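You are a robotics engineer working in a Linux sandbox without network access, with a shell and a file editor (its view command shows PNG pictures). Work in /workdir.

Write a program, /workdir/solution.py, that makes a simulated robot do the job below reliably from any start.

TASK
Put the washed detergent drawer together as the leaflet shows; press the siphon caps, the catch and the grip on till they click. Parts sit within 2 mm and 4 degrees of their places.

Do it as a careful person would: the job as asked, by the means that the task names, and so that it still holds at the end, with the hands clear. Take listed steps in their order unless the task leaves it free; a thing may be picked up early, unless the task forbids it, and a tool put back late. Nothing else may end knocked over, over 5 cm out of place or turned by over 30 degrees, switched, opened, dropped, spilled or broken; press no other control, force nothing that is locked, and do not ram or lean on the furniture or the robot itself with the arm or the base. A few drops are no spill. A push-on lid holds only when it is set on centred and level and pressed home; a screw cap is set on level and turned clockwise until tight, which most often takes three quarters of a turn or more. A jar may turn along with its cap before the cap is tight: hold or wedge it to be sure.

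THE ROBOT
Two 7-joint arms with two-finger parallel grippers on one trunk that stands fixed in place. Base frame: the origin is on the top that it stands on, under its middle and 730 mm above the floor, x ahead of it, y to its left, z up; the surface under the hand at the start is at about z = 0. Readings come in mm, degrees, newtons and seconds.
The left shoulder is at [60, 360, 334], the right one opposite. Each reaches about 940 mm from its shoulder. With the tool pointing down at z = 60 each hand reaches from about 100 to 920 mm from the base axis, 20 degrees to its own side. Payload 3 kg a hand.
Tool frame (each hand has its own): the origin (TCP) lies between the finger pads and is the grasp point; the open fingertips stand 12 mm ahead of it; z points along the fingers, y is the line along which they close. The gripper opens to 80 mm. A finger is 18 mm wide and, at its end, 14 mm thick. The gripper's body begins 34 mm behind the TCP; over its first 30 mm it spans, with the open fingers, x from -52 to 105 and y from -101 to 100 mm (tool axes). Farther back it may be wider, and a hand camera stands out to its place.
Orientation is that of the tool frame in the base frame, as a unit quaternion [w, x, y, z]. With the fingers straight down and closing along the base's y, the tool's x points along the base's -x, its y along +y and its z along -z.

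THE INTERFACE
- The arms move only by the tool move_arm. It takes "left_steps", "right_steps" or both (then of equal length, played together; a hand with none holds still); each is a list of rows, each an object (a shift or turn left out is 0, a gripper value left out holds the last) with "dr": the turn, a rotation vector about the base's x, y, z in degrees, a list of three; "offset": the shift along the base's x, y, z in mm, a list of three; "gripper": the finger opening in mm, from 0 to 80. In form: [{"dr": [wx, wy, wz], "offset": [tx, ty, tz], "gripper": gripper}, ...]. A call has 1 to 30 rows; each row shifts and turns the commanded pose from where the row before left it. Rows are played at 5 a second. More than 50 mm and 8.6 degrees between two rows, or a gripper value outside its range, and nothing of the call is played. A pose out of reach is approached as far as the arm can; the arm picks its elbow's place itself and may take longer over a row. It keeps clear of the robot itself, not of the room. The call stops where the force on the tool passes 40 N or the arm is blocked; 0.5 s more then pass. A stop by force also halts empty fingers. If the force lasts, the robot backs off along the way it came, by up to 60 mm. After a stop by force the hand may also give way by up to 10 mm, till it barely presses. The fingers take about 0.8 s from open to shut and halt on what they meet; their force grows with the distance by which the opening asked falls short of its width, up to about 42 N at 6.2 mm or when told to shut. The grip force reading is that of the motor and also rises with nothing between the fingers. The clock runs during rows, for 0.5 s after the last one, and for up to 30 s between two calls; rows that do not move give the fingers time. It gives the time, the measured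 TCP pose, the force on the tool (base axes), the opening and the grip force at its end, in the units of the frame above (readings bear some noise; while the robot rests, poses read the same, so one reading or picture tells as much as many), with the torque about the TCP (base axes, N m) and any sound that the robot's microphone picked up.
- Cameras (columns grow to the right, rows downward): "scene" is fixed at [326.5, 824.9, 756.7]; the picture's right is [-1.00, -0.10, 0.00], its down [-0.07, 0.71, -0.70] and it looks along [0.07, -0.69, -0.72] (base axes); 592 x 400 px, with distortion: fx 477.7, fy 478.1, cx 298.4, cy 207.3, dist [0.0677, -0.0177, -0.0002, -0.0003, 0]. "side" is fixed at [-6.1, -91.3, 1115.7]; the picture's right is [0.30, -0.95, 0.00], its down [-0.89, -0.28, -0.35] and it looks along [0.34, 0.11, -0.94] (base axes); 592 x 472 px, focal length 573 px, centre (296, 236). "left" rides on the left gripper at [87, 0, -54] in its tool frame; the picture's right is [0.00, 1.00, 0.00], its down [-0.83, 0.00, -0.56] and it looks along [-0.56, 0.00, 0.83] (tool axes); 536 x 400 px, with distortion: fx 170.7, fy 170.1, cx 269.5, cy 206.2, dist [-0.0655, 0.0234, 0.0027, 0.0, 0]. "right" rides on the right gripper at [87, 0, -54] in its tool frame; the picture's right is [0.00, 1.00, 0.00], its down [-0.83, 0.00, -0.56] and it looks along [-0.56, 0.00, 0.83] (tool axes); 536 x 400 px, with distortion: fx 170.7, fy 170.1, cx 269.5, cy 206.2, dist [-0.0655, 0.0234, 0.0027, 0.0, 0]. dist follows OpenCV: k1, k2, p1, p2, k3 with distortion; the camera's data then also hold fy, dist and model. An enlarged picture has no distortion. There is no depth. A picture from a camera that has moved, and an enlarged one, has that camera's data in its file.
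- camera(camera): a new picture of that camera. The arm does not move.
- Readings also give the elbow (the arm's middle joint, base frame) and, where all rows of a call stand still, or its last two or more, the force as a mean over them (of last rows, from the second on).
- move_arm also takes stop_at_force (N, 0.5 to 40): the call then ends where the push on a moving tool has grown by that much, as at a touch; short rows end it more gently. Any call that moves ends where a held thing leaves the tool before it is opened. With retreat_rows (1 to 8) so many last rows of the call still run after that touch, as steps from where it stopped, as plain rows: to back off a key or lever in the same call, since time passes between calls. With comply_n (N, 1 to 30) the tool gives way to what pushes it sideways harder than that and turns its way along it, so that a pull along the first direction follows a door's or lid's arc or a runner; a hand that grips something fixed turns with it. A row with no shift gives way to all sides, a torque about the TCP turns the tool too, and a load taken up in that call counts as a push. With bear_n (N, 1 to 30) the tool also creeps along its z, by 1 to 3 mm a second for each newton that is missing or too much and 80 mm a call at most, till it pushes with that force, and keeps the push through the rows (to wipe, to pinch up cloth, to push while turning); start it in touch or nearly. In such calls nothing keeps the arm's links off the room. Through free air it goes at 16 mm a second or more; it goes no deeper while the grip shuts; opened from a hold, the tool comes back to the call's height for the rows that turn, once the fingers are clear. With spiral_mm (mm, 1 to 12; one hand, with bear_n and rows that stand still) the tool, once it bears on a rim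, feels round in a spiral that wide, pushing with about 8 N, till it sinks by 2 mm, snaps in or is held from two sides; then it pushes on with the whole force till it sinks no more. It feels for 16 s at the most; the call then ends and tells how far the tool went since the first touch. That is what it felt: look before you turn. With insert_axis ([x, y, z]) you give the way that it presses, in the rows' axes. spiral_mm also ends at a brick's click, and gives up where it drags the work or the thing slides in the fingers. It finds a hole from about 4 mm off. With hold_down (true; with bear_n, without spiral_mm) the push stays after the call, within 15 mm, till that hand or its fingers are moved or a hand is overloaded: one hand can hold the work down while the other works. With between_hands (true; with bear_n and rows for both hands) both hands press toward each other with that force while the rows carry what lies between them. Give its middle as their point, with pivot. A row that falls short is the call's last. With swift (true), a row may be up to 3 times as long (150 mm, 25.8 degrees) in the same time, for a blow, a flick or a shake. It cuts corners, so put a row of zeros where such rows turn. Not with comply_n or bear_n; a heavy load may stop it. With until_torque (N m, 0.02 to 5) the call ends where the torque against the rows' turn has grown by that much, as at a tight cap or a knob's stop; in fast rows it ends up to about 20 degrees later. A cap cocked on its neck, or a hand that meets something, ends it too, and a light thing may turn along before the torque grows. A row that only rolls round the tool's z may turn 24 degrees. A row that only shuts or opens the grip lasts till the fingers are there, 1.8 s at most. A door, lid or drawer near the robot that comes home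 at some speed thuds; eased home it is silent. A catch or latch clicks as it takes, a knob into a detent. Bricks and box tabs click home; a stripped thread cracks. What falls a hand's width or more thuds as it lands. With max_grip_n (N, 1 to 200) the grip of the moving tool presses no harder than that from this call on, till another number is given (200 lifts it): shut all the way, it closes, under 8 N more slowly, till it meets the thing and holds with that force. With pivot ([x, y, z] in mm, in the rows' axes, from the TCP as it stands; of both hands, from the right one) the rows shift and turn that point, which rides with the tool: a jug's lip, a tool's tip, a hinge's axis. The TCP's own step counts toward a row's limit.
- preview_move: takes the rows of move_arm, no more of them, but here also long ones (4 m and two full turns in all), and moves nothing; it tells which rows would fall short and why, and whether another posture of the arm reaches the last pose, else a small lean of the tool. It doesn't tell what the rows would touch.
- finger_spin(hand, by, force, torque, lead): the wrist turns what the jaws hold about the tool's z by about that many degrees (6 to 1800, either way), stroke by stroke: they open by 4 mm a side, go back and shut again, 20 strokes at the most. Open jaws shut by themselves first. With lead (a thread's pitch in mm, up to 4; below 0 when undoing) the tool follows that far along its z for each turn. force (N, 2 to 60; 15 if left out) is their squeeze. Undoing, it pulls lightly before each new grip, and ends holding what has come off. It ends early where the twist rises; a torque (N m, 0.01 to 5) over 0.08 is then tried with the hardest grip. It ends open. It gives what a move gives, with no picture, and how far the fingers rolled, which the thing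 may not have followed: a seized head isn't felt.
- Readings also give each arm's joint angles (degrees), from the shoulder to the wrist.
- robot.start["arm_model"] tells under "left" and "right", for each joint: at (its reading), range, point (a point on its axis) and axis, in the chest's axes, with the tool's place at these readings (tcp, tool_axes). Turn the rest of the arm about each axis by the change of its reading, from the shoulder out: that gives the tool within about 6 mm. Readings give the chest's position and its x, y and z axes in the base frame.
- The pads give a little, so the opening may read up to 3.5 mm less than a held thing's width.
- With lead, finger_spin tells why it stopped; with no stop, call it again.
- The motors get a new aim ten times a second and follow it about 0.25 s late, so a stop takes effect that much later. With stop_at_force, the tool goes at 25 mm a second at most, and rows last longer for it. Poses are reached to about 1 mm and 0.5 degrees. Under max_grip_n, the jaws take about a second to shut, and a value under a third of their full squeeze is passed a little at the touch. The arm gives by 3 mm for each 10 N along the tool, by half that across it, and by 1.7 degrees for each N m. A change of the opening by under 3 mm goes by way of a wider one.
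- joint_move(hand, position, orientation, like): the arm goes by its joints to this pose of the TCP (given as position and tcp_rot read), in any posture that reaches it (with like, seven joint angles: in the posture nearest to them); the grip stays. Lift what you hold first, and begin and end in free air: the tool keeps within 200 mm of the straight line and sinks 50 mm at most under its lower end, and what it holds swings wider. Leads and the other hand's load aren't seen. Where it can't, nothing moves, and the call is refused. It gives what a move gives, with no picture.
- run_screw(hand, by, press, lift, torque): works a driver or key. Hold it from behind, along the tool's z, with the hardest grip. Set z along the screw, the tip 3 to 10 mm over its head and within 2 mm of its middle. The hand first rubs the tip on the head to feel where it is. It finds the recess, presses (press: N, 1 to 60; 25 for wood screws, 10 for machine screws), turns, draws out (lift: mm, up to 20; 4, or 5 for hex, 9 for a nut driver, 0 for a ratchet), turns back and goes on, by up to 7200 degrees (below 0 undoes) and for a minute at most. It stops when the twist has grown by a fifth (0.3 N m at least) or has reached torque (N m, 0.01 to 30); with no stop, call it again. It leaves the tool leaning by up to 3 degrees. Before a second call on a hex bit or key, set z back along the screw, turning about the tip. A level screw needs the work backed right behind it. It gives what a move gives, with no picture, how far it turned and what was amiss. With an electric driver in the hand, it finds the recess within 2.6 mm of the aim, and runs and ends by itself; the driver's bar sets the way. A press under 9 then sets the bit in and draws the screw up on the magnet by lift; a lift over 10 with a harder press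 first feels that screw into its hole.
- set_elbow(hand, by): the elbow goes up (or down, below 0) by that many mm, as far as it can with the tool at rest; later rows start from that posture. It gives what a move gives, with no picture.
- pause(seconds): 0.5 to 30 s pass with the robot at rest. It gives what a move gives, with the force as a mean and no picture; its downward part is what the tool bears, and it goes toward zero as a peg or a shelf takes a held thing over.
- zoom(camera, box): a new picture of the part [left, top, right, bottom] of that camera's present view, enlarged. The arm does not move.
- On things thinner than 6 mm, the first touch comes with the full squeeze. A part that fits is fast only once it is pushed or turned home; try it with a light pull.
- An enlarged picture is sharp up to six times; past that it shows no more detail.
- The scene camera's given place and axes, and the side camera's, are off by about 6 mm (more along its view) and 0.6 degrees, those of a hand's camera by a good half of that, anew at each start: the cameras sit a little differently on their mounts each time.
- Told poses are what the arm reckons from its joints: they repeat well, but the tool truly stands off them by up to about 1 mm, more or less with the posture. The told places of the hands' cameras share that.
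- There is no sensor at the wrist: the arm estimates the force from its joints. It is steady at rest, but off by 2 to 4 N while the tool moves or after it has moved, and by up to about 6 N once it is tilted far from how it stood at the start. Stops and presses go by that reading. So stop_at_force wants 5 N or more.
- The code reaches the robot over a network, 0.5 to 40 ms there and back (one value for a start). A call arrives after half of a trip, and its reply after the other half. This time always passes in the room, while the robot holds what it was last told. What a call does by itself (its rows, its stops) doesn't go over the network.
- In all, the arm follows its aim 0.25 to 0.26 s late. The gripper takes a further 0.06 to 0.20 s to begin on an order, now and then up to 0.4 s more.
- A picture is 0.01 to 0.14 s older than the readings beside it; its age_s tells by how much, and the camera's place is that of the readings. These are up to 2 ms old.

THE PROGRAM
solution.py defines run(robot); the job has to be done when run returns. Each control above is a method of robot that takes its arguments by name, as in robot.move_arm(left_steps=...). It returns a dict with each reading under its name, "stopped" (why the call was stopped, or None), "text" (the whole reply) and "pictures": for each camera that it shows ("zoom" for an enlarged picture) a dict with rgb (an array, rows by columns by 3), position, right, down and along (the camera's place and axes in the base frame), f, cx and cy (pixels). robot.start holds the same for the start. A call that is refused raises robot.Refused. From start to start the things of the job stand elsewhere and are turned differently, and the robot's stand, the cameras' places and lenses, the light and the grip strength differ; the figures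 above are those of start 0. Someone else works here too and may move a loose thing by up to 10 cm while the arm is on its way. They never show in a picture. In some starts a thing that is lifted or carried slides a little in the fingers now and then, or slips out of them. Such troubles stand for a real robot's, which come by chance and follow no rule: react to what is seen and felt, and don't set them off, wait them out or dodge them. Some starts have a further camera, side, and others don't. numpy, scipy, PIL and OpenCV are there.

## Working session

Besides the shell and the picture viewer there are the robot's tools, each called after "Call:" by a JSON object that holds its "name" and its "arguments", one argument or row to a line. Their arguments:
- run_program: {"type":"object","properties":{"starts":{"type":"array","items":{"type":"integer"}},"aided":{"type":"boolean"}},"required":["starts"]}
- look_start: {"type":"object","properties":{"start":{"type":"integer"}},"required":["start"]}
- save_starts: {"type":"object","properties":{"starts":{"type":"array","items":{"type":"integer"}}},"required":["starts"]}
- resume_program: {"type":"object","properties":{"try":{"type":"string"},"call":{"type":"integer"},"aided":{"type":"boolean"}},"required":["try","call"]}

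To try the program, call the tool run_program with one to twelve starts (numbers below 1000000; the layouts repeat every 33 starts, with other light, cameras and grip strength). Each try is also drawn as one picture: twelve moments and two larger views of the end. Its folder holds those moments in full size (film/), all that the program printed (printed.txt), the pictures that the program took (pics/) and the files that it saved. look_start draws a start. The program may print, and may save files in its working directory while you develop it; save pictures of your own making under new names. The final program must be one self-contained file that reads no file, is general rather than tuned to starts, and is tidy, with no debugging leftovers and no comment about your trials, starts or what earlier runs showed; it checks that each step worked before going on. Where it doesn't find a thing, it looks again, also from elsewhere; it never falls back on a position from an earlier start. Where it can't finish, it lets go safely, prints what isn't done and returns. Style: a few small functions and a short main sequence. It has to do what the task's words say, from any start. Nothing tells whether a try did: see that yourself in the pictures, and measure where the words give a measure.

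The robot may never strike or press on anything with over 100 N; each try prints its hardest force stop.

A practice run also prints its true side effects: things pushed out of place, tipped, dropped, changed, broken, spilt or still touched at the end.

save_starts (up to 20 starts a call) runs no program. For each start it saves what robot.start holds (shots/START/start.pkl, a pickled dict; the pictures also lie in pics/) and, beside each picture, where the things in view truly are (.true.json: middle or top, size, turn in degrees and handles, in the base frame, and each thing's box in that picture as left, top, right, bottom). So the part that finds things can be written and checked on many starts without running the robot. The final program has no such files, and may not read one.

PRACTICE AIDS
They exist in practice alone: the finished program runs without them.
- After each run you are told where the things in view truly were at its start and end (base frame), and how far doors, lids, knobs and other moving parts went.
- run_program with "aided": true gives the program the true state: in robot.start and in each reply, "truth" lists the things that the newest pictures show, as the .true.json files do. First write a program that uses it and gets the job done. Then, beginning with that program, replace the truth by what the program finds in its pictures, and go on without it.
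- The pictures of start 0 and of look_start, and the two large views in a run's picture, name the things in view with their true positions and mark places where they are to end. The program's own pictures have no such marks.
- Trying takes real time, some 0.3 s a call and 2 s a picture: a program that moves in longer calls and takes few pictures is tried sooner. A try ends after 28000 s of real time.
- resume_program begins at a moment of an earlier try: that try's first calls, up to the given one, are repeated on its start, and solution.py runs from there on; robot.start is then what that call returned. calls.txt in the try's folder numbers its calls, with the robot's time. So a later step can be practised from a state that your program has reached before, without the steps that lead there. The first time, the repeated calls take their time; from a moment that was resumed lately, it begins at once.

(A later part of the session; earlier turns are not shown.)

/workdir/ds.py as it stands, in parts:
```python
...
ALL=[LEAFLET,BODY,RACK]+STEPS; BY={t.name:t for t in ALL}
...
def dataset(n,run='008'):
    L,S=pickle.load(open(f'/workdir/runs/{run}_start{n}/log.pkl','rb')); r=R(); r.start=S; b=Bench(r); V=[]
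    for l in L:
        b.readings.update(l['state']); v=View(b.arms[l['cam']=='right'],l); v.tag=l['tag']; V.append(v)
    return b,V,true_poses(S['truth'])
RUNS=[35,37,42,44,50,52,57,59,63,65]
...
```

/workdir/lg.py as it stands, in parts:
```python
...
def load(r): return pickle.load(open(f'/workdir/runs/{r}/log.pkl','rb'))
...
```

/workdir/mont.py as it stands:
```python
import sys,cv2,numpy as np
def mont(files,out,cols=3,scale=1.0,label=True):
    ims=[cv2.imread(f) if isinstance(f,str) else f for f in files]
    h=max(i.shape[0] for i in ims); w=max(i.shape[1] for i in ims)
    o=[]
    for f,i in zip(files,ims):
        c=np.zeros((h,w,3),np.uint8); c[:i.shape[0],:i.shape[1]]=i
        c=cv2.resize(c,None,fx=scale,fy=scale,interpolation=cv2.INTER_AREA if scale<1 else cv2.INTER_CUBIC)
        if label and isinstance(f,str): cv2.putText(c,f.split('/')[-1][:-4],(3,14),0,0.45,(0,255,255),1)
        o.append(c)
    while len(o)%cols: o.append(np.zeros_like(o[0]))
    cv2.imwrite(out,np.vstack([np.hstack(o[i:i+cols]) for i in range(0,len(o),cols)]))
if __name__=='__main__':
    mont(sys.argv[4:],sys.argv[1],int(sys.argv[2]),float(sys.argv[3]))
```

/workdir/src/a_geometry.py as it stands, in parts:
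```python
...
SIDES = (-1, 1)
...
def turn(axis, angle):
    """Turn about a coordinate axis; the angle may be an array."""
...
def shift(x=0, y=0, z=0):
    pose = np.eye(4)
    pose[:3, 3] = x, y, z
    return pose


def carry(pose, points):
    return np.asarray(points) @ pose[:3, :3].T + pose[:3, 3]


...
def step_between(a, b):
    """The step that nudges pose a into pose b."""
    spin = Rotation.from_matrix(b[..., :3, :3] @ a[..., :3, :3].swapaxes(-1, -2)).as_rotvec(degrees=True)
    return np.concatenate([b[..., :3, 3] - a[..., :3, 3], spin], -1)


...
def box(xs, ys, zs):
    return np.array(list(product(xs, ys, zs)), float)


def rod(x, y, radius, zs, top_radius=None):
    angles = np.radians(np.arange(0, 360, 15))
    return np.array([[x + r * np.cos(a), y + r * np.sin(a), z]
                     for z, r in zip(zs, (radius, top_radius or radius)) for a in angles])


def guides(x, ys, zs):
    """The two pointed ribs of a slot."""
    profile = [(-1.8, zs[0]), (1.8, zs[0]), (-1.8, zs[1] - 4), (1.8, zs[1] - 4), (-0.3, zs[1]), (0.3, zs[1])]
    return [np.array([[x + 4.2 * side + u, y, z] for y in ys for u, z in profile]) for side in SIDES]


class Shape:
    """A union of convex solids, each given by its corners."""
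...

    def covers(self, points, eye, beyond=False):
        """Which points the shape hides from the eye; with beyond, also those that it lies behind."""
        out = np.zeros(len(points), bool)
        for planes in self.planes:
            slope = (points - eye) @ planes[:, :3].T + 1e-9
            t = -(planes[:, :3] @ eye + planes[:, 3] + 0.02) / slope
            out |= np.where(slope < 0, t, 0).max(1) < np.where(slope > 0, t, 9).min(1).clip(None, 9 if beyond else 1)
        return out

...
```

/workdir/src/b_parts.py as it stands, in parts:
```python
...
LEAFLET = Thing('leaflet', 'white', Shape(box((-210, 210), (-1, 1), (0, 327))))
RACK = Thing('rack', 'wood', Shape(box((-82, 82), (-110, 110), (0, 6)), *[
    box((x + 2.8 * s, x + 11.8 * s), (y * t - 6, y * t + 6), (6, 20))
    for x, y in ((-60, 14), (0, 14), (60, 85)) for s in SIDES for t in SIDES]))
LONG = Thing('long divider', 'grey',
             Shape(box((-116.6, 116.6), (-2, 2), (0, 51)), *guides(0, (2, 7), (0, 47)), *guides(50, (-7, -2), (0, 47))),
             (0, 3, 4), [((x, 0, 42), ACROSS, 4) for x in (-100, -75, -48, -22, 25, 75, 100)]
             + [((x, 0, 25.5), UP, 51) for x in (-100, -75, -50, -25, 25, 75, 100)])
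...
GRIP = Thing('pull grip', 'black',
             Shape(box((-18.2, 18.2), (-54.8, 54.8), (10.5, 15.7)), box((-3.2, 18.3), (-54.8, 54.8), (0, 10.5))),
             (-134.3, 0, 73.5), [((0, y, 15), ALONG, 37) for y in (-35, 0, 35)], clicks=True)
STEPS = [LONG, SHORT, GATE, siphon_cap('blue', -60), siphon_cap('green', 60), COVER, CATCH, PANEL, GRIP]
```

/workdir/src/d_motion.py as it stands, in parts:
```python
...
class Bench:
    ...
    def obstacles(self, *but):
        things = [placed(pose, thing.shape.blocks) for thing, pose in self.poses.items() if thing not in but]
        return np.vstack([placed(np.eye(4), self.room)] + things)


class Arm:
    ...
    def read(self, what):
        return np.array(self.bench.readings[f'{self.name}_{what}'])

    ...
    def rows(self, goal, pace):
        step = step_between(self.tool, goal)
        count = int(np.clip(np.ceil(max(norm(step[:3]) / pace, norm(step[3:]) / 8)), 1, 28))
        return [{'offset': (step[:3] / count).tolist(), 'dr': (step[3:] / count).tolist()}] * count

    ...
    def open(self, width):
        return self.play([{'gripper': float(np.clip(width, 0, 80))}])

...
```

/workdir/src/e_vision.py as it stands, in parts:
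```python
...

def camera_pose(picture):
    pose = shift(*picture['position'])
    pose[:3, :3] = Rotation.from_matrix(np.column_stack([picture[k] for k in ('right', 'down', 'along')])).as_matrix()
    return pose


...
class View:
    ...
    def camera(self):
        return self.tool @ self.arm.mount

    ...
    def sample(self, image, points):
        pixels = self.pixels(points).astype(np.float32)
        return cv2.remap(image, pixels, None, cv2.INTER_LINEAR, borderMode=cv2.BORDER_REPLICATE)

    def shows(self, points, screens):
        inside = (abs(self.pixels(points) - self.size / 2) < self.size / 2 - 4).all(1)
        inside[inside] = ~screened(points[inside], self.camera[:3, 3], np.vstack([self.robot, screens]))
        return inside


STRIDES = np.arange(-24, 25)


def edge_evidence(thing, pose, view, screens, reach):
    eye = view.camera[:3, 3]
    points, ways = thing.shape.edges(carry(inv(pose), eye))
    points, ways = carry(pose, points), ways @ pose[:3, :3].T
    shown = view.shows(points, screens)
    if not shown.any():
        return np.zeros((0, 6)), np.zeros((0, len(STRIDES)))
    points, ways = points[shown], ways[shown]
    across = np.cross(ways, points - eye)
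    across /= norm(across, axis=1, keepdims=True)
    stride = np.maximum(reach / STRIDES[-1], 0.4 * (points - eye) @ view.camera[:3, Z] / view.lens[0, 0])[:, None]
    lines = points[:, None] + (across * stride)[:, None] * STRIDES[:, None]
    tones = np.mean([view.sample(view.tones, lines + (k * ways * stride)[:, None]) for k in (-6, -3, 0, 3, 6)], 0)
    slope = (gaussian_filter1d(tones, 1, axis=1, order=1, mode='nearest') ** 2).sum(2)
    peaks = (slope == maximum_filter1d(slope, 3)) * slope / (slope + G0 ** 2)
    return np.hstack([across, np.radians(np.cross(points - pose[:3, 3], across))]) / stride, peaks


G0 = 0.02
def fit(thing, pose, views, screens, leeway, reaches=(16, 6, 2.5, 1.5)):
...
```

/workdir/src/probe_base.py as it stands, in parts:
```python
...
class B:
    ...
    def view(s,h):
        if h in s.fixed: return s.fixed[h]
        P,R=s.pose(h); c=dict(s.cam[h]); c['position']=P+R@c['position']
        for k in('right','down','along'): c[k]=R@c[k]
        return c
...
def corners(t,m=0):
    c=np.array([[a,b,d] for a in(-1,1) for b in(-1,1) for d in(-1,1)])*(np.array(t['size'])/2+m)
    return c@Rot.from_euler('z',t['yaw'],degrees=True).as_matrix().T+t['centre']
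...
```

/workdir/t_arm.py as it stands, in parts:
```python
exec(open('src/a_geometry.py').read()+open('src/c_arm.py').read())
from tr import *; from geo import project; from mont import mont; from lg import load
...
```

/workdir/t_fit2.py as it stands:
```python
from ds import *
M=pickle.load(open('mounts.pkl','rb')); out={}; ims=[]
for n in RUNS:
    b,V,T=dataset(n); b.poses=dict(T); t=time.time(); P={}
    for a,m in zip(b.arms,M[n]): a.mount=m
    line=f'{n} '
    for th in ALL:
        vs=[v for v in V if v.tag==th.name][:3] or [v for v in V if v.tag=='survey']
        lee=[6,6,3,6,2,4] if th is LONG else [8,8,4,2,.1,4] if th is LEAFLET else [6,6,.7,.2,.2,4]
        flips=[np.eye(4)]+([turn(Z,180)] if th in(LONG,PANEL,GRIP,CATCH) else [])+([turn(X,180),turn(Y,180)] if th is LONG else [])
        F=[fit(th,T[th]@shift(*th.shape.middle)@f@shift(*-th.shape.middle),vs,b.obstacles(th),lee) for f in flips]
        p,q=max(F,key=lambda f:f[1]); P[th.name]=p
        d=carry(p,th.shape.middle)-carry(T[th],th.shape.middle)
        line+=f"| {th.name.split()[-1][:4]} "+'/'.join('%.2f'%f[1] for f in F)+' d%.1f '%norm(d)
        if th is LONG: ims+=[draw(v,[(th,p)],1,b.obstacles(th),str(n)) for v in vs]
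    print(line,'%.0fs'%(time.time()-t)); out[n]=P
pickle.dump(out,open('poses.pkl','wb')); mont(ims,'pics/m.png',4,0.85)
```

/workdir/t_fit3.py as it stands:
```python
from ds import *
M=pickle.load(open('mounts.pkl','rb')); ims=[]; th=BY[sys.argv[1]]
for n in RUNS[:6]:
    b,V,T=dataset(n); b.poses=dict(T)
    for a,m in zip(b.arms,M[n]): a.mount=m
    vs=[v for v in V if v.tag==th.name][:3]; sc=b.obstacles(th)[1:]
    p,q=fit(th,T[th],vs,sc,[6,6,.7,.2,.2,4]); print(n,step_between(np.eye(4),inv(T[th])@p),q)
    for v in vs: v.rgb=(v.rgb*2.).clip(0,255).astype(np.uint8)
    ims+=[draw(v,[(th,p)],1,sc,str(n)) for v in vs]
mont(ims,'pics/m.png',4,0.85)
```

View /workdir/pics/m.png

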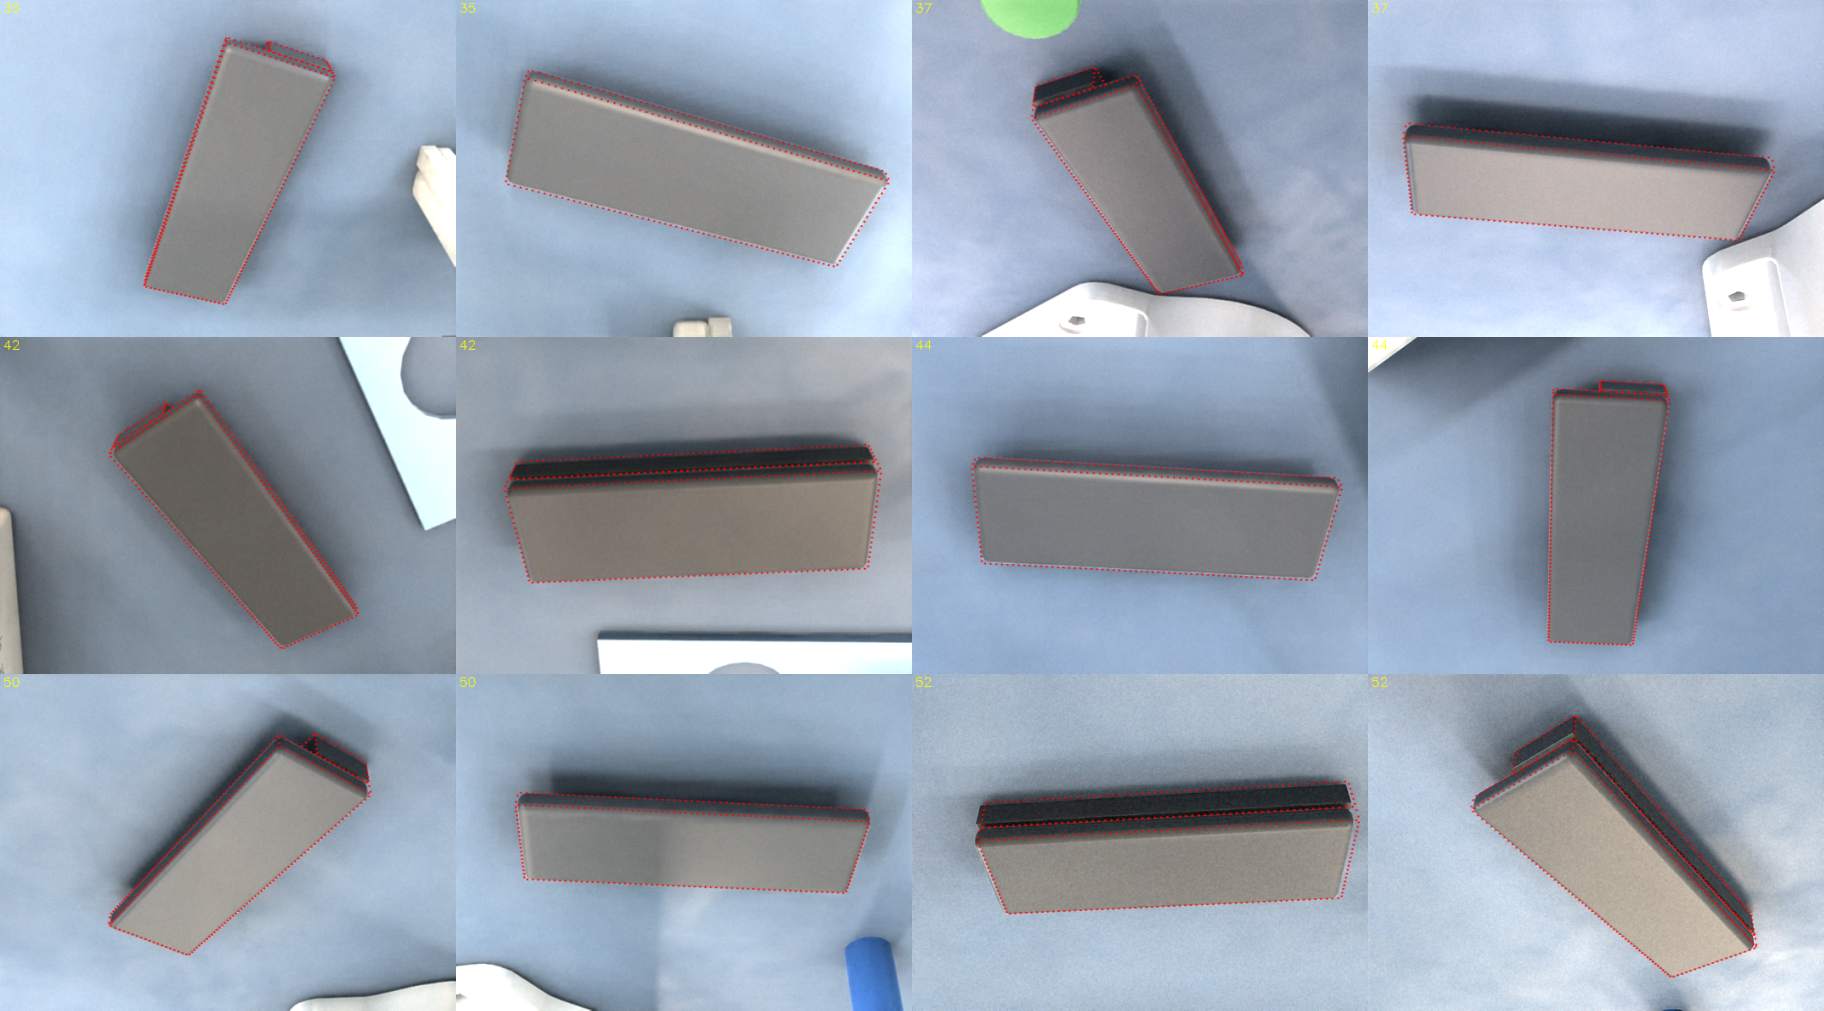

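```bash
cd /workdir && python3 - <<'EOF'
p='src/a_geometry.py'; s=open(p).read()
s=s.replace('''def guides(''','''def rounded(corners, radius):
    """The box with its edges rounded."""
    sphere = np.vstack([rod(0, 0, np.cos(a), (np.sin(a),)) for a in np.radians(np.linspace(-90, 90, 9))])
    return np.vstack([corner + radius * (sphere - np.sign(corner - corners.mean(0))) for corner in corners])


def guides(''')
open(p,'w').write(s)
p='src/b_parts.py'; s=open(p).read()
s=s.replace("Shape(box((-18.2, 18.2), (-54.8, 54.8), (10.5, 15.7)), box((-3.2, 18.3), (-54.8, 54.8), (0, 10.5)))","Shape(rounded(box((-18.5, 18.5), (-55, 55), (10, 16)), 2), box((-3.4, 18.4), (-54.9, 54.9), (0, 10)))")
open(p,'w').write(s)
p='src/e_vision.py'; s=open(p).read()
s=s.replace("slope / (slope + G0 ** 2)","1.4 * slope / (slope + 2 * gaussian_filter1d(slope, 8) + G0 ** 2)")
open(p,'w').write(s)
EOF
sed -i 's/b.obstacles(th),/b.obstacles(th)[1:],/g' t_fit2.py; python3 t_fit2.py | cut -c1-200; python3 t_fit3.py 'pull grip'
cat > t_col.py <<'EOF'
from ds import *
M=pickle.load(open('mounts.pkl','rb')); PP=pickle.load(open('poses.pkl','rb')); D=[]; rg=np.random.default_rng(0)
for n in RUNS:
    b,V,T=dataset(n); b.poses={BY[k]:p for k,p in PP[n].items()}
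    for a,m in zip(b.arms,M[n]): a.mount=m
    v=[v for v in V if v.tag==STEPS[3].name][0]; c=v.sample(v.tones,carry(b.poses[STEPS[3]],[[[0,0,30]]]))[0,0]
    if c[1]>c[2]: b.poses[STEPS[3]],b.poses[STEPS[4]]=b.poses[STEPS[4]],b.poses[STEPS[3]]
    PP[n]={t.name:p for t,p in b.poses.items()}
    for a in b.arms:
        vs=[v for v in V if v.arm is a]; rows=[]
        palm=np.log(np.median(a.lens['rgb'][-25:,200:340].reshape(-1,3),0)+12.)
        for v in vs:
            g=np.c_[rg.uniform(0,680,900),rg.uniform(-500,480,900),np.zeros(900)]; ob=b.obstacles()[1:].copy(); ob[:,3:6]+=5; g=g[v.shows(g,ob)][:200]
            if len(g): rows.append(('table',v.tag,v.sample(v.tones,g[None])[0]))
            for th,p in b.poses.items():
                if v.tag not in('survey',th.name): continue
                q=th.shape.middle+rg.uniform(-.5,.5,(600,3))*th.shape.size; eye=carry(inv(p),v.camera[:3,3])
                ok=np.all([th.shape.covers(q+d,eye,True) for d in np.r_[np.eye(3),-np.eye(3)]*3],0); q=carry(p,q[ok]); q=q[v.shows(q,b.obstacles(th)[1:])][:100]
                if len(q): rows.append((th.colour if th.colour!='white' else th.name,v.tag,v.sample(v.tones,q[None])[0]))
        tab=np.median(np.vstack([r[2] for r in rows if r[:2]==('table','survey')]),0)
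        D+=[(n,k,tag,c,palm,tab) for k,tag,c in rows]
pickle.dump(PP,open('poses.pkl','wb')); pickle.dump(D,open('cols.pkl','wb'))
A=np.array([[1/3,1/3,1/3],[1,0,-1],[-.5,1,-.5]]).T*100
np.set_printoptions(precision=0)
for k in sorted({d[1] for d in D}):
    s=k.ljust(12)
    for ref in (None,4,5):
        c=np.vstack([(d[3]-(d[ref] if ref else 4.5))@A for d in D if d[1]==k]); s+=f' | {np.median(c,0)} +-{(np.percentile(c,84,0)-np.percentile(c,16,0))/2}'.ljust(42)
    print(s)
EOF
python3 t_col.py
```

```text
35 | leaf 0.43 d4.2 | body 0.48 d1.5 | rack 0.47 d1.9 | divi 0.67/0.53/0.51/0.58 d1.8 | divi 0.44 d1.5 | gate 0.46 d0.9 | cap 0.33 d0.4 | cap 0.30 d0.8 | cove 0.53 d1.3 | catc 0.44/0.22 d1.6 | pane 0.
37 | leaf 0.37 d8.4 | body 0.56 d1.6 | rack 0.43 d2.6 | divi 0.62/0.46/0.46/0.59 d1.5 | divi 0.51 d1.4 | gate 0.38 d1.9 | cap 0.52 d1.1 | cap 0.44 d0.3 | cove 0.62 d0.9 | catc 0.41/0.23 d0.8 | pane 0.
42 | leaf 0.41 d7.3 | body 0.51 d1.4 | rack 0.45 d1.5 | divi 0.65/0.53/0.53/0.53 d0.9 | divi 0.47 d1.1 | gate 0.44 d1.0 | cap 0.44 d1.1 | cap 0.39 d1.0 | cove 0.54 d1.6 | catc 0.36/0.18 d0.8 | pane 0.
44 | leaf 0.38 d2.2 | body 0.49 d1.3 | rack 0.44 d1.8 | divi 0.53/0.53/0.64/0.52 d0.4 | divi 0.42 d1.0 | gate 0.39 d0.9 | cap 0.50 d0.9 | cap 0.39 d1.2 | cove 0.59 d1.1 | catc 0.39/0.21 d0.9 | pane 0.
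50 | leaf 0.44 d6.1 | body 0.48 d0.6 | rack 0.43 d3.2 | divi 0.55/0.44/0.43/0.53 d1.0 | divi 0.52 d0.7 | gate 0.35 d0.9 | cap 0.48 d0.5 | cap 0.50 d0.9 | cove 0.63 d0.7 | catc 0.41/0.21 d0.3 | pane 0.
52 | leaf 0.38 d5.8 | body 0.49 d1.1 | rack 0.47 d1.0 | divi 0.41/0.41/0.52/0.41 d0.7 | divi 0.49 d0.5 | gate 0.37 d1.1 | cap 0.47 d1.1 | cap 0.44 d0.7 | cove 0.71 d1.6 | catc 0.45/0.29 d0.5 | pane 0.
57 | leaf 0.47 d4.7 | body 0.49 d1.8 | rack 0.51 d2.3 | divi 0.68/0.56/0.57/0.66 d1.5 | divi 0.49 d0.7 | gate 0.39 d1.5 | cap 0.42 d1.1 | cap 0.39 d1.3 | cove 0.45 d1.1 | catc 0.36/0.23 d1.2 | pane 0.
59 | leaf 0.46 d7.5 | body 0.52 d1.1 | rack 0.39 d1.4 | divi 0.56/0.51/0.52/0.54 d0.9 | divi 0.46 d1.3 | gate 0.44 d0.7 | cap 0.44 d0.5 | cap 0.29 d0.7 | cove 0.70 d1.0 | catc 0.44/0.33 d1.4 | pane 0.
63 | leaf 0.33 d4.3 | body 0.44 d1.1 | rack 0.41 d1.4 | divi 0.57/0.49/0.49/0.49 d0.7 | divi 0.44 d1.9 | gate 0.26 d5.1 | cap 0.46 d0.9 | cap 0.27 d2.3 | cove 0.59 d1.6 | catc 0.33/0.18 d0.7 | pane 0.
65 | leaf 0.40 d3.0 | body 0.40 d1.3 | rack 0.43 d2.2 | divi 0.54/0.46/0.47/0.49 d1.3 | divi 0.47 d1.4 | gate 0.35 d0.9 | cap 0.43 d1.1 | cap 0.43 d1.1 | cove 0.53 d1.7 | catc 0.37/0.19 d1.2 | pane 0.
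35 [-0.8  -0.74 -0.89 -0.15  0.16 -0.16] 0.492329248384305
37 [-0.59  0.48 -0.77 -0.08 -0.1   0.1 ] 0.44258620547952987
42 [-0.01  0.85 -0.98 -0.02 -0.22  0.71] 0.45504799341456775
44 [ 0.58  0.25 -1.95 -0.02  0.08  0.47] 0.5803952528415923
50 [-0.66 -0.9  -0.78 -0.11 -0.07  0.23] 0.5073475322114807
52 [-0.81  0.5  -1.26  0.01 -0.11 -0.44] 0.461978556203711
black        | [-11.   3.   0.] +-[15.  8.  1.]        | [-71.  -4.  -0.] +-[16.  4.  1.]        | [-22.  22.   0.] +-[15.  3.  1.]       
blue         | [-13. -67.  -2.] +-[37. 16.  2.]        | [-70. -73.  -2.] +-[35. 15.  2.]        | [-23. -48.  -2.] +-[37. 15.  2.]       
drawer body  | [41. 13.  2.] +-[28.  6.  1.]           | [-17.   7.   2.] +-[28.  2.  1.]        | [31. 33.  3.] +-[28.  3.  1.]          
front panel  | [56. 10.  2.] +-[28.  7.  1.]           | [-4.  3.  2.] +-[26.  5.  1.]           | [46. 29.  2.] +-[28.  5.  1.]          
green        | [-13.  -1.  39.] +-[35. 10.  8.]        | [-69.  -7.  38.] +-[35.  9.  8.]        | [-24.  18.  39.] +-[35.  9.  8.]       
grey         | [7. 1. 1.] +-[32.  6.  1.]              | [-53.  -7.   0.] +-[30.  5.  1.]        | [-4. 19.  1.] +-[30.  5.  1.]          
leaflet      | [55. 15.  2.] +-[20.  7.  1.]           | [-3.  9.  2.] +-[20.  3.  1.]           | [44. 35.  2.] +-[20.  4.  1.]          
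pale         | [ 55. -19.   1.] +-[22.  6.  1.]        | [ -3. -25.   1.] +-[21.  4.  1.]        | [45.  1.  2.] +-[21.  3.  1.]          
red          | [-11.  87. -34.] +-[27. 18.  5.]        | [-72.  81. -34.] +-[26. 18.  4.]        | [-21. 106. -33.] +-[24. 18.  4.]       
table        | [ 11. -18.  -0.] +-[16.  7.  1.]        | [-48. -25.  -1.] +-[17.  4.  1.]        | [ 0.  1. -0.] +-[15.  3.  1.]          
teal         | [-34.  -7.  22.] +-[26. 20.  8.]        | [-92. -15.  22.] +-[26. 20.  8.]        | [-45.  10.  23.] +-[25. 20.  8.]       
wood         | [ 8. 64.  6.] +-[16.  9.  2.]           | [-51.  57.   6.] +-[16.  7.  2.]        | [-3. 83.  7.] +-[15.  7.  1.]          
yellow       | [-16. 102.  26.] +-[26. 17.  7.]        | [-75.  95.  25.] +-[27. 16.  7.]        | [-28. 120.  26.] +-[25. 16.  7.]       
```

```bash
cd /workdir && python3 - <<'EOF'
import pickle,numpy as np
D=pickle.load(open('cols.pkl','rb')); A=np.array([[1/3,1/3,1/3],[1,0,-1],[-.5,1,-.5]]).T*100
np.set_printoptions(precision=0,suppress=True,linewidth=200)
for k in sorted({d[1] for d in D}):
    c=np.vstack([(d[3]-d[5])@A for d in D if d[1]==k and (d[2]!='survey' or k in('table','wood','leaflet'))]); print(k.ljust(12),*np.percentile(c,[1,5,50,95,99],0).T)
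EOF
```

```text
black        [-99. -54. -26.  -2.   7.] [ 8. 18. 23. 28. 31.] [-1. -1.  0.  1.  2.]
blue         [-83. -69. -35.  24.  28.] [-67. -65. -59. -32. -25.] [-5. -4. -1.  1.  2.]
drawer body  [-58. -33.  27.  62.  72.] [24. 27. 33. 36. 37.] [2. 2. 3. 4. 5.]
front panel  [-31.  -9.  41.  64.  69.] [18. 20. 30. 34. 35.] [1. 1. 2. 3. 4.]
green        [-82. -71. -37.  33.  60.] [ 6.  9. 20. 34. 35.] [ 2. 27. 45. 49. 51.]
grey         [-95. -66.  -6.  26.  36.] [10. 12. 18. 24. 32.] [-0.  0.  2.  3.  4.]
leaflet      [-41.  -4.  44.  65.  72.] [ 5. 19. 35. 39. 44.] [-1.  1.  2.  4.  6.]
pale         [-45. -22.  46.  68.  76.] [-20. -10.  -0.   4.   6.] [-1. -1.  2.  3.  3.]
red          [-97. -85. -24.   1.   8.] [ 78.  89. 111. 127. 129.] [-42. -40. -35. -30. -28.]
table        [-51. -30.   0.  22.  34.] [-6. -4.  1.  8. 30.] [-1. -1. -0.  1.  3.]
teal         [-114.  -94.  -53.   11.   19.] [-38. -21.  -5.  18.  36.] [17. 20. 33. 38. 39.]
wood         [-76. -40.  -3.  18.  28.] [ 46.  64.  83.  93. 103.] [ 2.  3.  7. 10. 16.]
yellow       [-88. -65. -30.  15.  32.] [ 98. 122. 134. 143. 147.] [21. 28. 33. 38. 39.]
```

```bash
cd /workdir && python3 - <<'EOF'
p='src/a_geometry.py'; s=open(p).read()
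s=s.replace('''    def covers(self''','''    def lookalikes(self):
        """The distinct quarter turns about the middle that leave the overall size about the same."""
        found = {}
        for angles in product((0, 90, 180, 270), repeat=3):
            pose = turn(X, angles[X]) @ turn(Y, angles[Y]) @ turn(Z, angles[Z])
            size, bias = abs(carry(pose, self.size)), carry(pose, self.corners.mean(0) - self.middle)
            if np.allclose(size, self.size, 0.2):
                found.setdefault((*size.round(), *bias.round()), shift(*self.middle) @ pose @ shift(*-self.middle))
        return list(found.values())

    def probes(self, random, count=80):
        """Points inside the shape, and points just around it."""
        volumes = self.blocks[:, 3:6].prod(1)
        blocks = random.choice(self.blocks, 3 * count, p=volumes / volumes.sum())
        inside = blocks[:, :3] + random.uniform(-1, 1, (3 * count, 3)) * (blocks[:, 3:6] - 2).clip(0)
        inside = inside[self.covers(inside, self.middle + 0.1)][:count]
        around = random.permuted(np.column_stack([random.choice(SIDES, (count, 2)), random.uniform(-1, 1, count)]), axis=1)
        return inside, self.middle + around * (self.size / 2 + 6)

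    def covers(self''')
open(p,'w').write(s)
p='src/e_vision.py'; s=open(p).read()
s=s.replace('''def camera_pose''','''# Ranges of lightness, of red over blue and of green, each in per cent (logarithmic) against the table's colour.
COLOURS = {'table': [(-60, 40), (-12, 11), (-5, 4)], 'white': [(-10, 130), (17, 48), (-3, 9)],
           'pale': [(20, 120), (-14, 9), (-3, 7)], 'grey': [(-100, 42), (10, 29), (-4, 6)],
           'black': [(-130, 12), (13, 34), (-4, 5)], 'wood': [(-90, 60), (55, 108), (0, 15)],
           'yellow': [(-110, 70), (85, 190), (17, 60)], 'teal': [(-140, 50), (-60, 40), (14, 42)],
           'blue': [(-120, 60), (-100, -19), (-10, 7)], 'green': [(-110, 70), (2, 48), (22, 70)],
           'red': [(-130, 50), (55, 170), (-60, -15)]}
SHADES = np.array([[1 / 3, 1 / 3, 1 / 3], [1, 0, -1], [-1 / 2, 1, -1 / 2]]).T * 100


def camera_pose''')
s=s.replace('''

STRIDES =''','''
    def likeness(self, colour):
        """For each pixel, how well it has this colour."""
        shades, (low, high) = (self.tones - self.arm.table_tone) @ SHADES, np.transpose(COLOURS[colour])
        return (0.5 + np.minimum(shades - low, high - shades) / (16, 5, 4)).min(2).clip(0, 1).astype(np.float32)

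    def clear_part(self, screens):
        """For each pixel, whether it looks down past the robot and the screens."""
        columns, rows = self.size // 5
        pixels = np.array([(u, v, 1) for v in np.linspace(0, self.size[1], rows) for u in np.linspace(0, self.size[0], columns)])
        rays, eye = pixels @ (self.camera[:3, :3] @ inv(self.lens)).T, self.camera[:3, 3]
        clear = self.shows(eye + rays * (22 - eye[Z]) / rays[:, Z:].clip(None, -0.1), screens).reshape(rows, columns)
        return cv2.resize(clear.astype(np.float32), self.size) > 0.99


def colour_vote(colour, views, screens):
    """A function that tells for points what share of the views shows this colour there."""
    maps = [np.dstack([view.likeness(colour) * clear, clear]) for view in views for clear in [view.clear_part(screens)]]

    def vote(points):
        total = sum(view.sample(image, points) for view, image in zip(views, maps))
        return (total[..., 0] + 0.1) / (total[..., 1] + 0.5)
    return vote


def candidates(thing, vote, area, rests):
    """A few distinct poses at which the thing would fill a patch of its colour, each with its merit."""
    random, shape = np.random.default_rng(0), thing.shape
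    inside, around = shape.probes(random)

    def merit(poses):
        filled, spilt = ((vote(p @ poses[:, :3, :3].swapaxes(1, 2) + poses[:, None, :3, 3]) ** 2).mean(1) for p in (inside, around))
        return filled - spilt

    found = []
    for rest in rests:
        height = abs(carry(rest, shape.size))[Z] / 2
        grid = np.mgrid[area[X][0]:area[X][1]:5, area[Y][0]:area[Y][1]:5, height:height + 1].T[0]
        odds = vote(grid).ravel().astype(float) ** 5
        spots = np.column_stack([random.choice(grid.reshape(-1, 3), 1500, p=odds / odds.sum())[:, :2], random.uniform(0, 360, 1500)])
        for keep, scatter in ((100, 0.2), (50, 0.12), (25, 0.08), (12, 0.05), (8, 0.03), (6, 0.02), (6, 0.01), (3, 0)):
            poses = turn(Z, spots[:, 2])
            poses[:, :2, 3], poses[:, Z, 3] = spots[:, :2], height
            poses = poses @ rest @ shift(*-shape.middle)
            merits, best = merit(poses), []
            for i in np.argsort(-merits):
                if len(best) < keep and (norm(spots[best, :2] - spots[i, :2], axis=1) > 3 * shape.size.max() / (keep + 5)).all():
                    best.append(i)
            jitter = random.normal(0, scatter, (800 // len(best), len(best), 3)) * (shape.size.max() / 2, shape.size.max() / 2, 200)
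            jitter[0] = 0
            spots = (spots[best] + jitter).reshape(-1, 3)
        found += zip(merits[best], poses[best])
    return sorted(found, key=lambda option: -option[0])


STRIDES =''')
open(p,'w').write(s)
EOF
cat > t_find.py <<'EOF'
from ds import *
PP=pickle.load(open('poses.pkl','rb'))
for n in map(int,sys.argv[1:]) if sys.argv[1:] else RUNS:
    b,V,T=dataset(n); vs=[v for v in V if v.tag=='survey']; t=time.time()
    g=np.mgrid[100:600:15,-600:450:15,0:1].reshape(3,-1).T.astype(float)
    for a in b.arms:
        c=np.vstack([v.sample(v.tones,g[v.shows(g,b.obstacles()[1:])][None])[0] for v in vs if v.arm is a]); w=(c@SHADES)[:,1]
        a.table_tone=np.median(c[w<np.percentile(w,20)+10],0)
    grid=np.mgrid[-300:1000:10,-1100:1100:10,0:1].T[0].astype(float); tv=colour_vote('table',vs,b.obstacles()[1:])(grid)>0.6
    xs=grid[0,tv.sum(0)>35,0]; ys=grid[tv.sum(1)>25,0,1]; area=[(xs.min(),xs.max()),(ys.min(),ys.max())]
    print(n,'table',np.array(area)-T[RACK][:2,3:]) if 0 else print(n,'table',(np.array(area)-T[RACK][:2,3:]).ravel())
    for th in ALL:
        sc=b.obstacles()[1:]; vote=colour_vote(th.colour,vs,sc)
        rests=[turn(X,-35.9)] if th is LEAFLET else [np.eye(4)]+[turn(X,90)]*(th is LONG)
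        C=candidates(th,vote,area,rests); C=[c for c in C if c[0]>0.5*C[0][0]]
        lee=[6,6,3,3,3,4] if th is LONG else [6,6,3,.3,.3,4]
        F=[]
        for m,p in C:
            al=[p@f for f in th.shape.lookalikes() if (p@f)[2,2]>p[2,2]-.1]
            F.append((m,*max((fit(th,a,vs,sc,lee,(16,16)) for a in al),key=lambda f:f[1])))
        F.sort(key=lambda f:-f[0]-2*f[2]); p=F[0][1]; b.poses[th]=p; tp=PP[n][th.name]
        d=lambda p:norm(carry(p,th.shape.middle)-carry(tp,th.shape.middle))
        if d(p)>4 or len(F)>1 or 1: print('  ',th.name.ljust(17),'%4.0f'%norm(step_between(tp,p)[3:]),' | '.join('c%.2f e%.2f d%.0f'%(m,q,d(p)) for m,p,q in F)) if d(p)>6 or len(F)>1 or F[0][0]<.3 else 0
    print('   %.0fs'%(time.time()-t))
EOF
python3 t_find.py 35 37 42 44 50 > /tmp/a.txt & python3 t_find.py 52 57 59 63 65 > /tmp/b.txt; wait; cat /tmp/a.txt /tmp/b.txt
```

```text
35 table [ -398.   432. -1015.   365.]
   leaflet              4 c0.55 e0.33 d5 | c0.47 e0.08 d742 | c0.34 e0.09 d869
   rack               180 c0.70 e0.32 d3 | c0.42 e0.11 d95
   long divider         1 c0.76 e0.34 d4 | c0.39 e0.18 d401
   short divider        8 c0.56 e0.38 d10 | c0.29 e0.27 d25
   liquid gate          1 c0.54 e0.35 d10 | c0.28 e0.15 d402
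   filling cover        1 c0.42 e0.35 d73 | c0.39 e0.14 d261 | c0.41 e0.06 d181
   front panel          0 c0.75 e0.26 d6 | c0.52 e0.18 d60 | c0.46 e0.15 d278
   34s
37 table [ -408.   432. -1015.   365.]
   leaflet              0 c0.53 e0.32 d7 | c0.37 e0.29 d547 | c0.43 e0.19 d154
   drawer body          1 c0.66 e0.34 d7 | c0.36 e0.16 d97 | c0.39 e0.13 d310
   long divider         2 c0.78 e0.50 d1 | c0.61 e0.17 d23 | c0.41 e0.24 d777 | c0.42 e0.23 d779 | c0.42 e0.18 d110
   short divider        7 c0.57 e0.39 d7
   liquid gate          2 c0.53 e0.32 d7 | c0.29 e0.26 d29 | c0.31 e0.13 d542
   green siphon cap   163 c0.68 e0.47 d9
   filling cover      180 c0.58 e0.50 d8 | c0.42 e0.16 d89 | c0.32 e0.18 d362
   release catch      175 c0.55 e0.38 d3 | c0.37 e0.27 d5
   front panel          1 c0.64 e0.34 d4 | c0.48 e0.18 d402 | c0.49 e0.16 d287
   pull grip            0 c0.70 e0.39 d5 | c0.47 e0.23 d788 | c0.46 e0.17 d726
   28s
42 table [ -408.   432. -1015.   365.]
   leaflet              0 c0.60 e0.29 d6 | c0.41 e0.07 d950 | c0.38 e0.06 d715
   drawer body          1 c0.61 e0.28 d7
   rack                 0 c0.66 e0.28 d7
   long divider         2 c0.58 e0.36 d6 | c0.34 e0.28 d26 | c0.45 e0.15 d556 | c0.39 e0.17 d592 | c0.39 e0.15 d587
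   short divider        2 c0.47 e0.35 d10 | c0.24 e0.26 d34
   liquid gate          0 c0.39 e0.26 d9 | c0.38 e0.16 d776
   filling cover      180 c0.55 e0.43 d11
   release catch       21 c0.63 e0.31 d10 | c0.38 e0.28 d7
   front panel        180 c0.57 e0.27 d8 | c0.56 e0.21 d251 | c0.52 e0.10 d365
   pull grip            0 c0.74 e0.32 d6
   24s
44 table [ -408.   432. -1015.   365.]
   leaflet              0 c0.57 e0.27 d7 | c0.36 e0.23 d778 | c0.35 e0.15 d538
   drawer body          0 c0.66 e0.26 d6 | c0.43 e0.16 d115
   rack               180 c0.65 e0.22 d8 | c0.39 e0.16 d85
   long divider         1 c0.66 e0.42 d6 | c0.54 e0.30 d31 | c0.34 e0.21 d581 | c0.39 e0.17 d599 | c0.41 e0.15 d964
   short divider        2 c0.63 e0.37 d11 | c0.34 e0.27 d32
   liquid gate          6 c0.50 e0.27 d13 | c0.30 e0.19 d728
   green siphon cap    10 c0.45 e0.30 d13
   filling cover      180 c0.45 e0.38 d6 | c0.38 e0.14 d83 | c0.28 e0.16 d707
   front panel          0 c0.66 e0.23 d4 | c0.49 e0.16 d248 | c0.51 e0.15 d352
   pull grip          178 c0.54 e0.28 d5 | c0.28 e0.21 d467
   30s
50 table [ -408.   432. -1015.   365.]
   leaflet              1 c0.53 e0.42 d13 | c0.39 e0.25 d827
   drawer body          1 c0.71 e0.28 d6
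   long divider       173 c0.29 e0.24 d637 | c0.38 e0.19 d391 | c0.42 e0.16 d1002 | c0.40 e0.13 d395 | c0.37 e0.10 d1022
   short divider        5 c0.54 e0.39 d12 | c0.28 e0.29 d22
   liquid gate          3 c0.51 e0.32 d13 | c0.29 e0.22 d31 | c0.32 e0.18 d524
   blue siphon cap     39 c0.68 e0.37 d8
   green siphon cap    86 c0.66 e0.39 d9
   filling cover      180 c0.60 e0.42 d10 | c0.42 e0.21 d76
   release catch        6 c0.63 e0.34 d6
   front panel          0 c0.64 e0.29 d6 | c0.56 e0.18 d391 | c0.50 e0.13 d473
   pull grip            1 c0.73 e0.36 d10
   25s
52 table [ -418.   432. -1015.   365.]
   leaflet              1 c0.53 e0.30 d5 | c0.39 e0.10 d362 | c0.40 e0.06 d814
   drawer body          1 c0.53 e0.28 d3 | c0.32 e0.15 d91
   rack               180 c0.64 e0.23 d4 | c0.35 e0.11 d117
   long divider         6 c0.73 e0.48 d3 | c0.65 e0.20 d25 | c0.40 e0.24 d605 | c0.45 e0.19 d556
   short divider        1 c0.31 e0.36 d7 | c0.17 e0.25 d36
   liquid gate          3 c0.40 e0.29 d5 | c0.35 e0.19 d358
   filling cover      180 c0.45 e0.51 d7 | c0.34 e0.11 d93 | c0.33 e0.07 d277
   release catch        1 c0.73 e0.33 d8
   front panel          0 c0.60 e0.31 d6 | c0.48 e0.15 d718 | c0.46 e0.13 d647
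   pull grip          179 c0.77 e0.41 d5 | c0.45 e0.24 d48 | c0.42 e0.15 d503
   27s
57 table [ -408.   432. -1015.   365.]
   leaflet              0 c0.66 e0.40 d1 | c0.38 e0.12 d793 | c0.33 e0.13 d197
   rack               180 c0.72 e0.33 d2 | c0.37 e0.10 d91
   long divider         1 c0.61 e0.39 d5 | c0.44 e0.20 d167 | c0.45 e0.14 d171 | c0.37 e0.11 d992 | c0.32 e0.09 d990 | c0.32 e0.08 d980
   short divider        1 c0.56 e0.40 d7
   liquid gate          2 c0.60 e0.32 d8 | c0.35 e0.19 d545
   filling cover      110 c0.49 e0.26 d822 | c0.40 e0.15 d258 | c0.43 e0.08 d857
   front panel          0 c0.62 e0.35 d2 | c0.56 e0.16 d436 | c0.56 e0.15 d353
   pull grip            0 c0.77 e0.40 d6
   26s
59 table [ -408.   442. -1025.   365.]
   leaflet              1 c0.62 e0.44 d7 | c0.36 e0.23 d164 | c0.37 e0.13 d623
   long divider       180 c0.72 e0.38 d5 | c0.68 e0.30 d37 | c0.53 e0.29 d499 | c0.61 e0.22 d514 | c0.42 e0.18 d342 | c0.45 e0.13 d324
   short divider        5 c0.30 e0.38 d13
   liquid gate          4 c0.44 e0.36 d5 | c0.31 e0.15 d517 | c0.24 e0.18 d535
   blue siphon cap    171 c0.74 e0.43 d7
   front panel          1 c0.63 e0.40 d6 | c0.53 e0.21 d375 | c0.49 e0.10 d298
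   pull grip            1 c0.80 e0.43 d4 | c0.45 e0.17 d339
   25s
63 table [ -408.   432. -1015.   355.]
   leaflet             83 c0.38 e0.29 d508 | c0.58 e0.19 d27
   drawer body          1 c0.65 e0.30 d7 | c0.39 e0.15 d332
   rack                16 c0.63 e0.17 d16
   long divider         1 c0.45 e0.35 d6 | c0.47 e0.23 d696 | c0.43 e0.18 d440 | c0.32 e0.22 d700 | c0.30 e0.23 d31 | c0.43 e0.12 d465
   short divider       10 c0.42 e0.36 d13 | c0.25 e0.26 d19
   liquid gate        172 c0.47 e0.34 d9
   green siphon cap   124 c0.52 e0.43 d6
   release catch        7 c0.71 e0.36 d7
   front panel          0 c0.68 e0.32 d6 | c0.55 e0.20 d372 | c0.50 e0.13 d418
   30s
65 table [ -408.   432. -1015.   355.]
   leaflet              8 c0.56 e0.14 d34 | c0.35 e0.04 d676 | c0.34 e0.04 d618
   drawer body        180 c0.65 e0.23 d30 | c0.35 e0.13 d94
   rack                 0 c0.65 e0.31 d6 | c0.33 e0.15 d124
   long divider       121 c0.41 e0.24 d803 | c0.36 e0.23 d927 | c0.43 e0.19 d296 | c0.42 e0.19 d995 | c0.44 e0.13 d272 | c0.37 e0.07 d1071
   short divider        4 c0.65 e0.37 d7
   liquid gate        161 c0.43 e0.26 d9 | c0.32 e0.15 d582 | c0.26 e0.15 d542
   filling cover      180 c0.58 e0.47 d3 | c0.42 e0.28 d74
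   front panel        180 c0.70 e0.27 d9 | c0.55 e0.14 d404 | c0.53 e0.12 d311
   pull grip            1 c0.76 e0.36 d7 | c0.42 e0.17 d53
   30s
```

```bash
cd /workdir && cat > t_map.py <<'EOF'
from ds import *
PP=pickle.load(open('poses.pkl','rb')); ims=[]
for n,col in ((57,'pale'),(35,'pale'),(50,'grey'),(65,'grey')):
    b,V,T=dataset(n); vs=[v for v in V if v.tag=='survey']
    g=np.mgrid[100:600:15,-600:450:15,0:1].reshape(3,-1).T.astype(float)
    for a in b.arms:
        c=np.vstack([v.sample(v.tones,g[v.shows(g,b.obstacles()[1:])][None])[0] for v in vs if v.arm is a]); w=(c@SHADES)[:,1]
        a.table_tone=np.median(c[w<np.percentile(w,20)+10],0)
    b.poses={t:PP[n][t.name] for t in ALL[:3]}
    for v in (vs[3:] if col=='pale' else vs):
        im=v.rgb[:,:,::-1].astype(float); l=v.likeness(col)[...,None]; im=im*(1-.7*l)+.7*l*[0,0,255]; im[~v.clear_part(b.obstacles()[1:])]*=.45; ims.append(im.astype(np.uint8))
mont(ims,'pics/m.png',6,0.6)
EOF
python3 t_map.py
```

```text
(no output)
```

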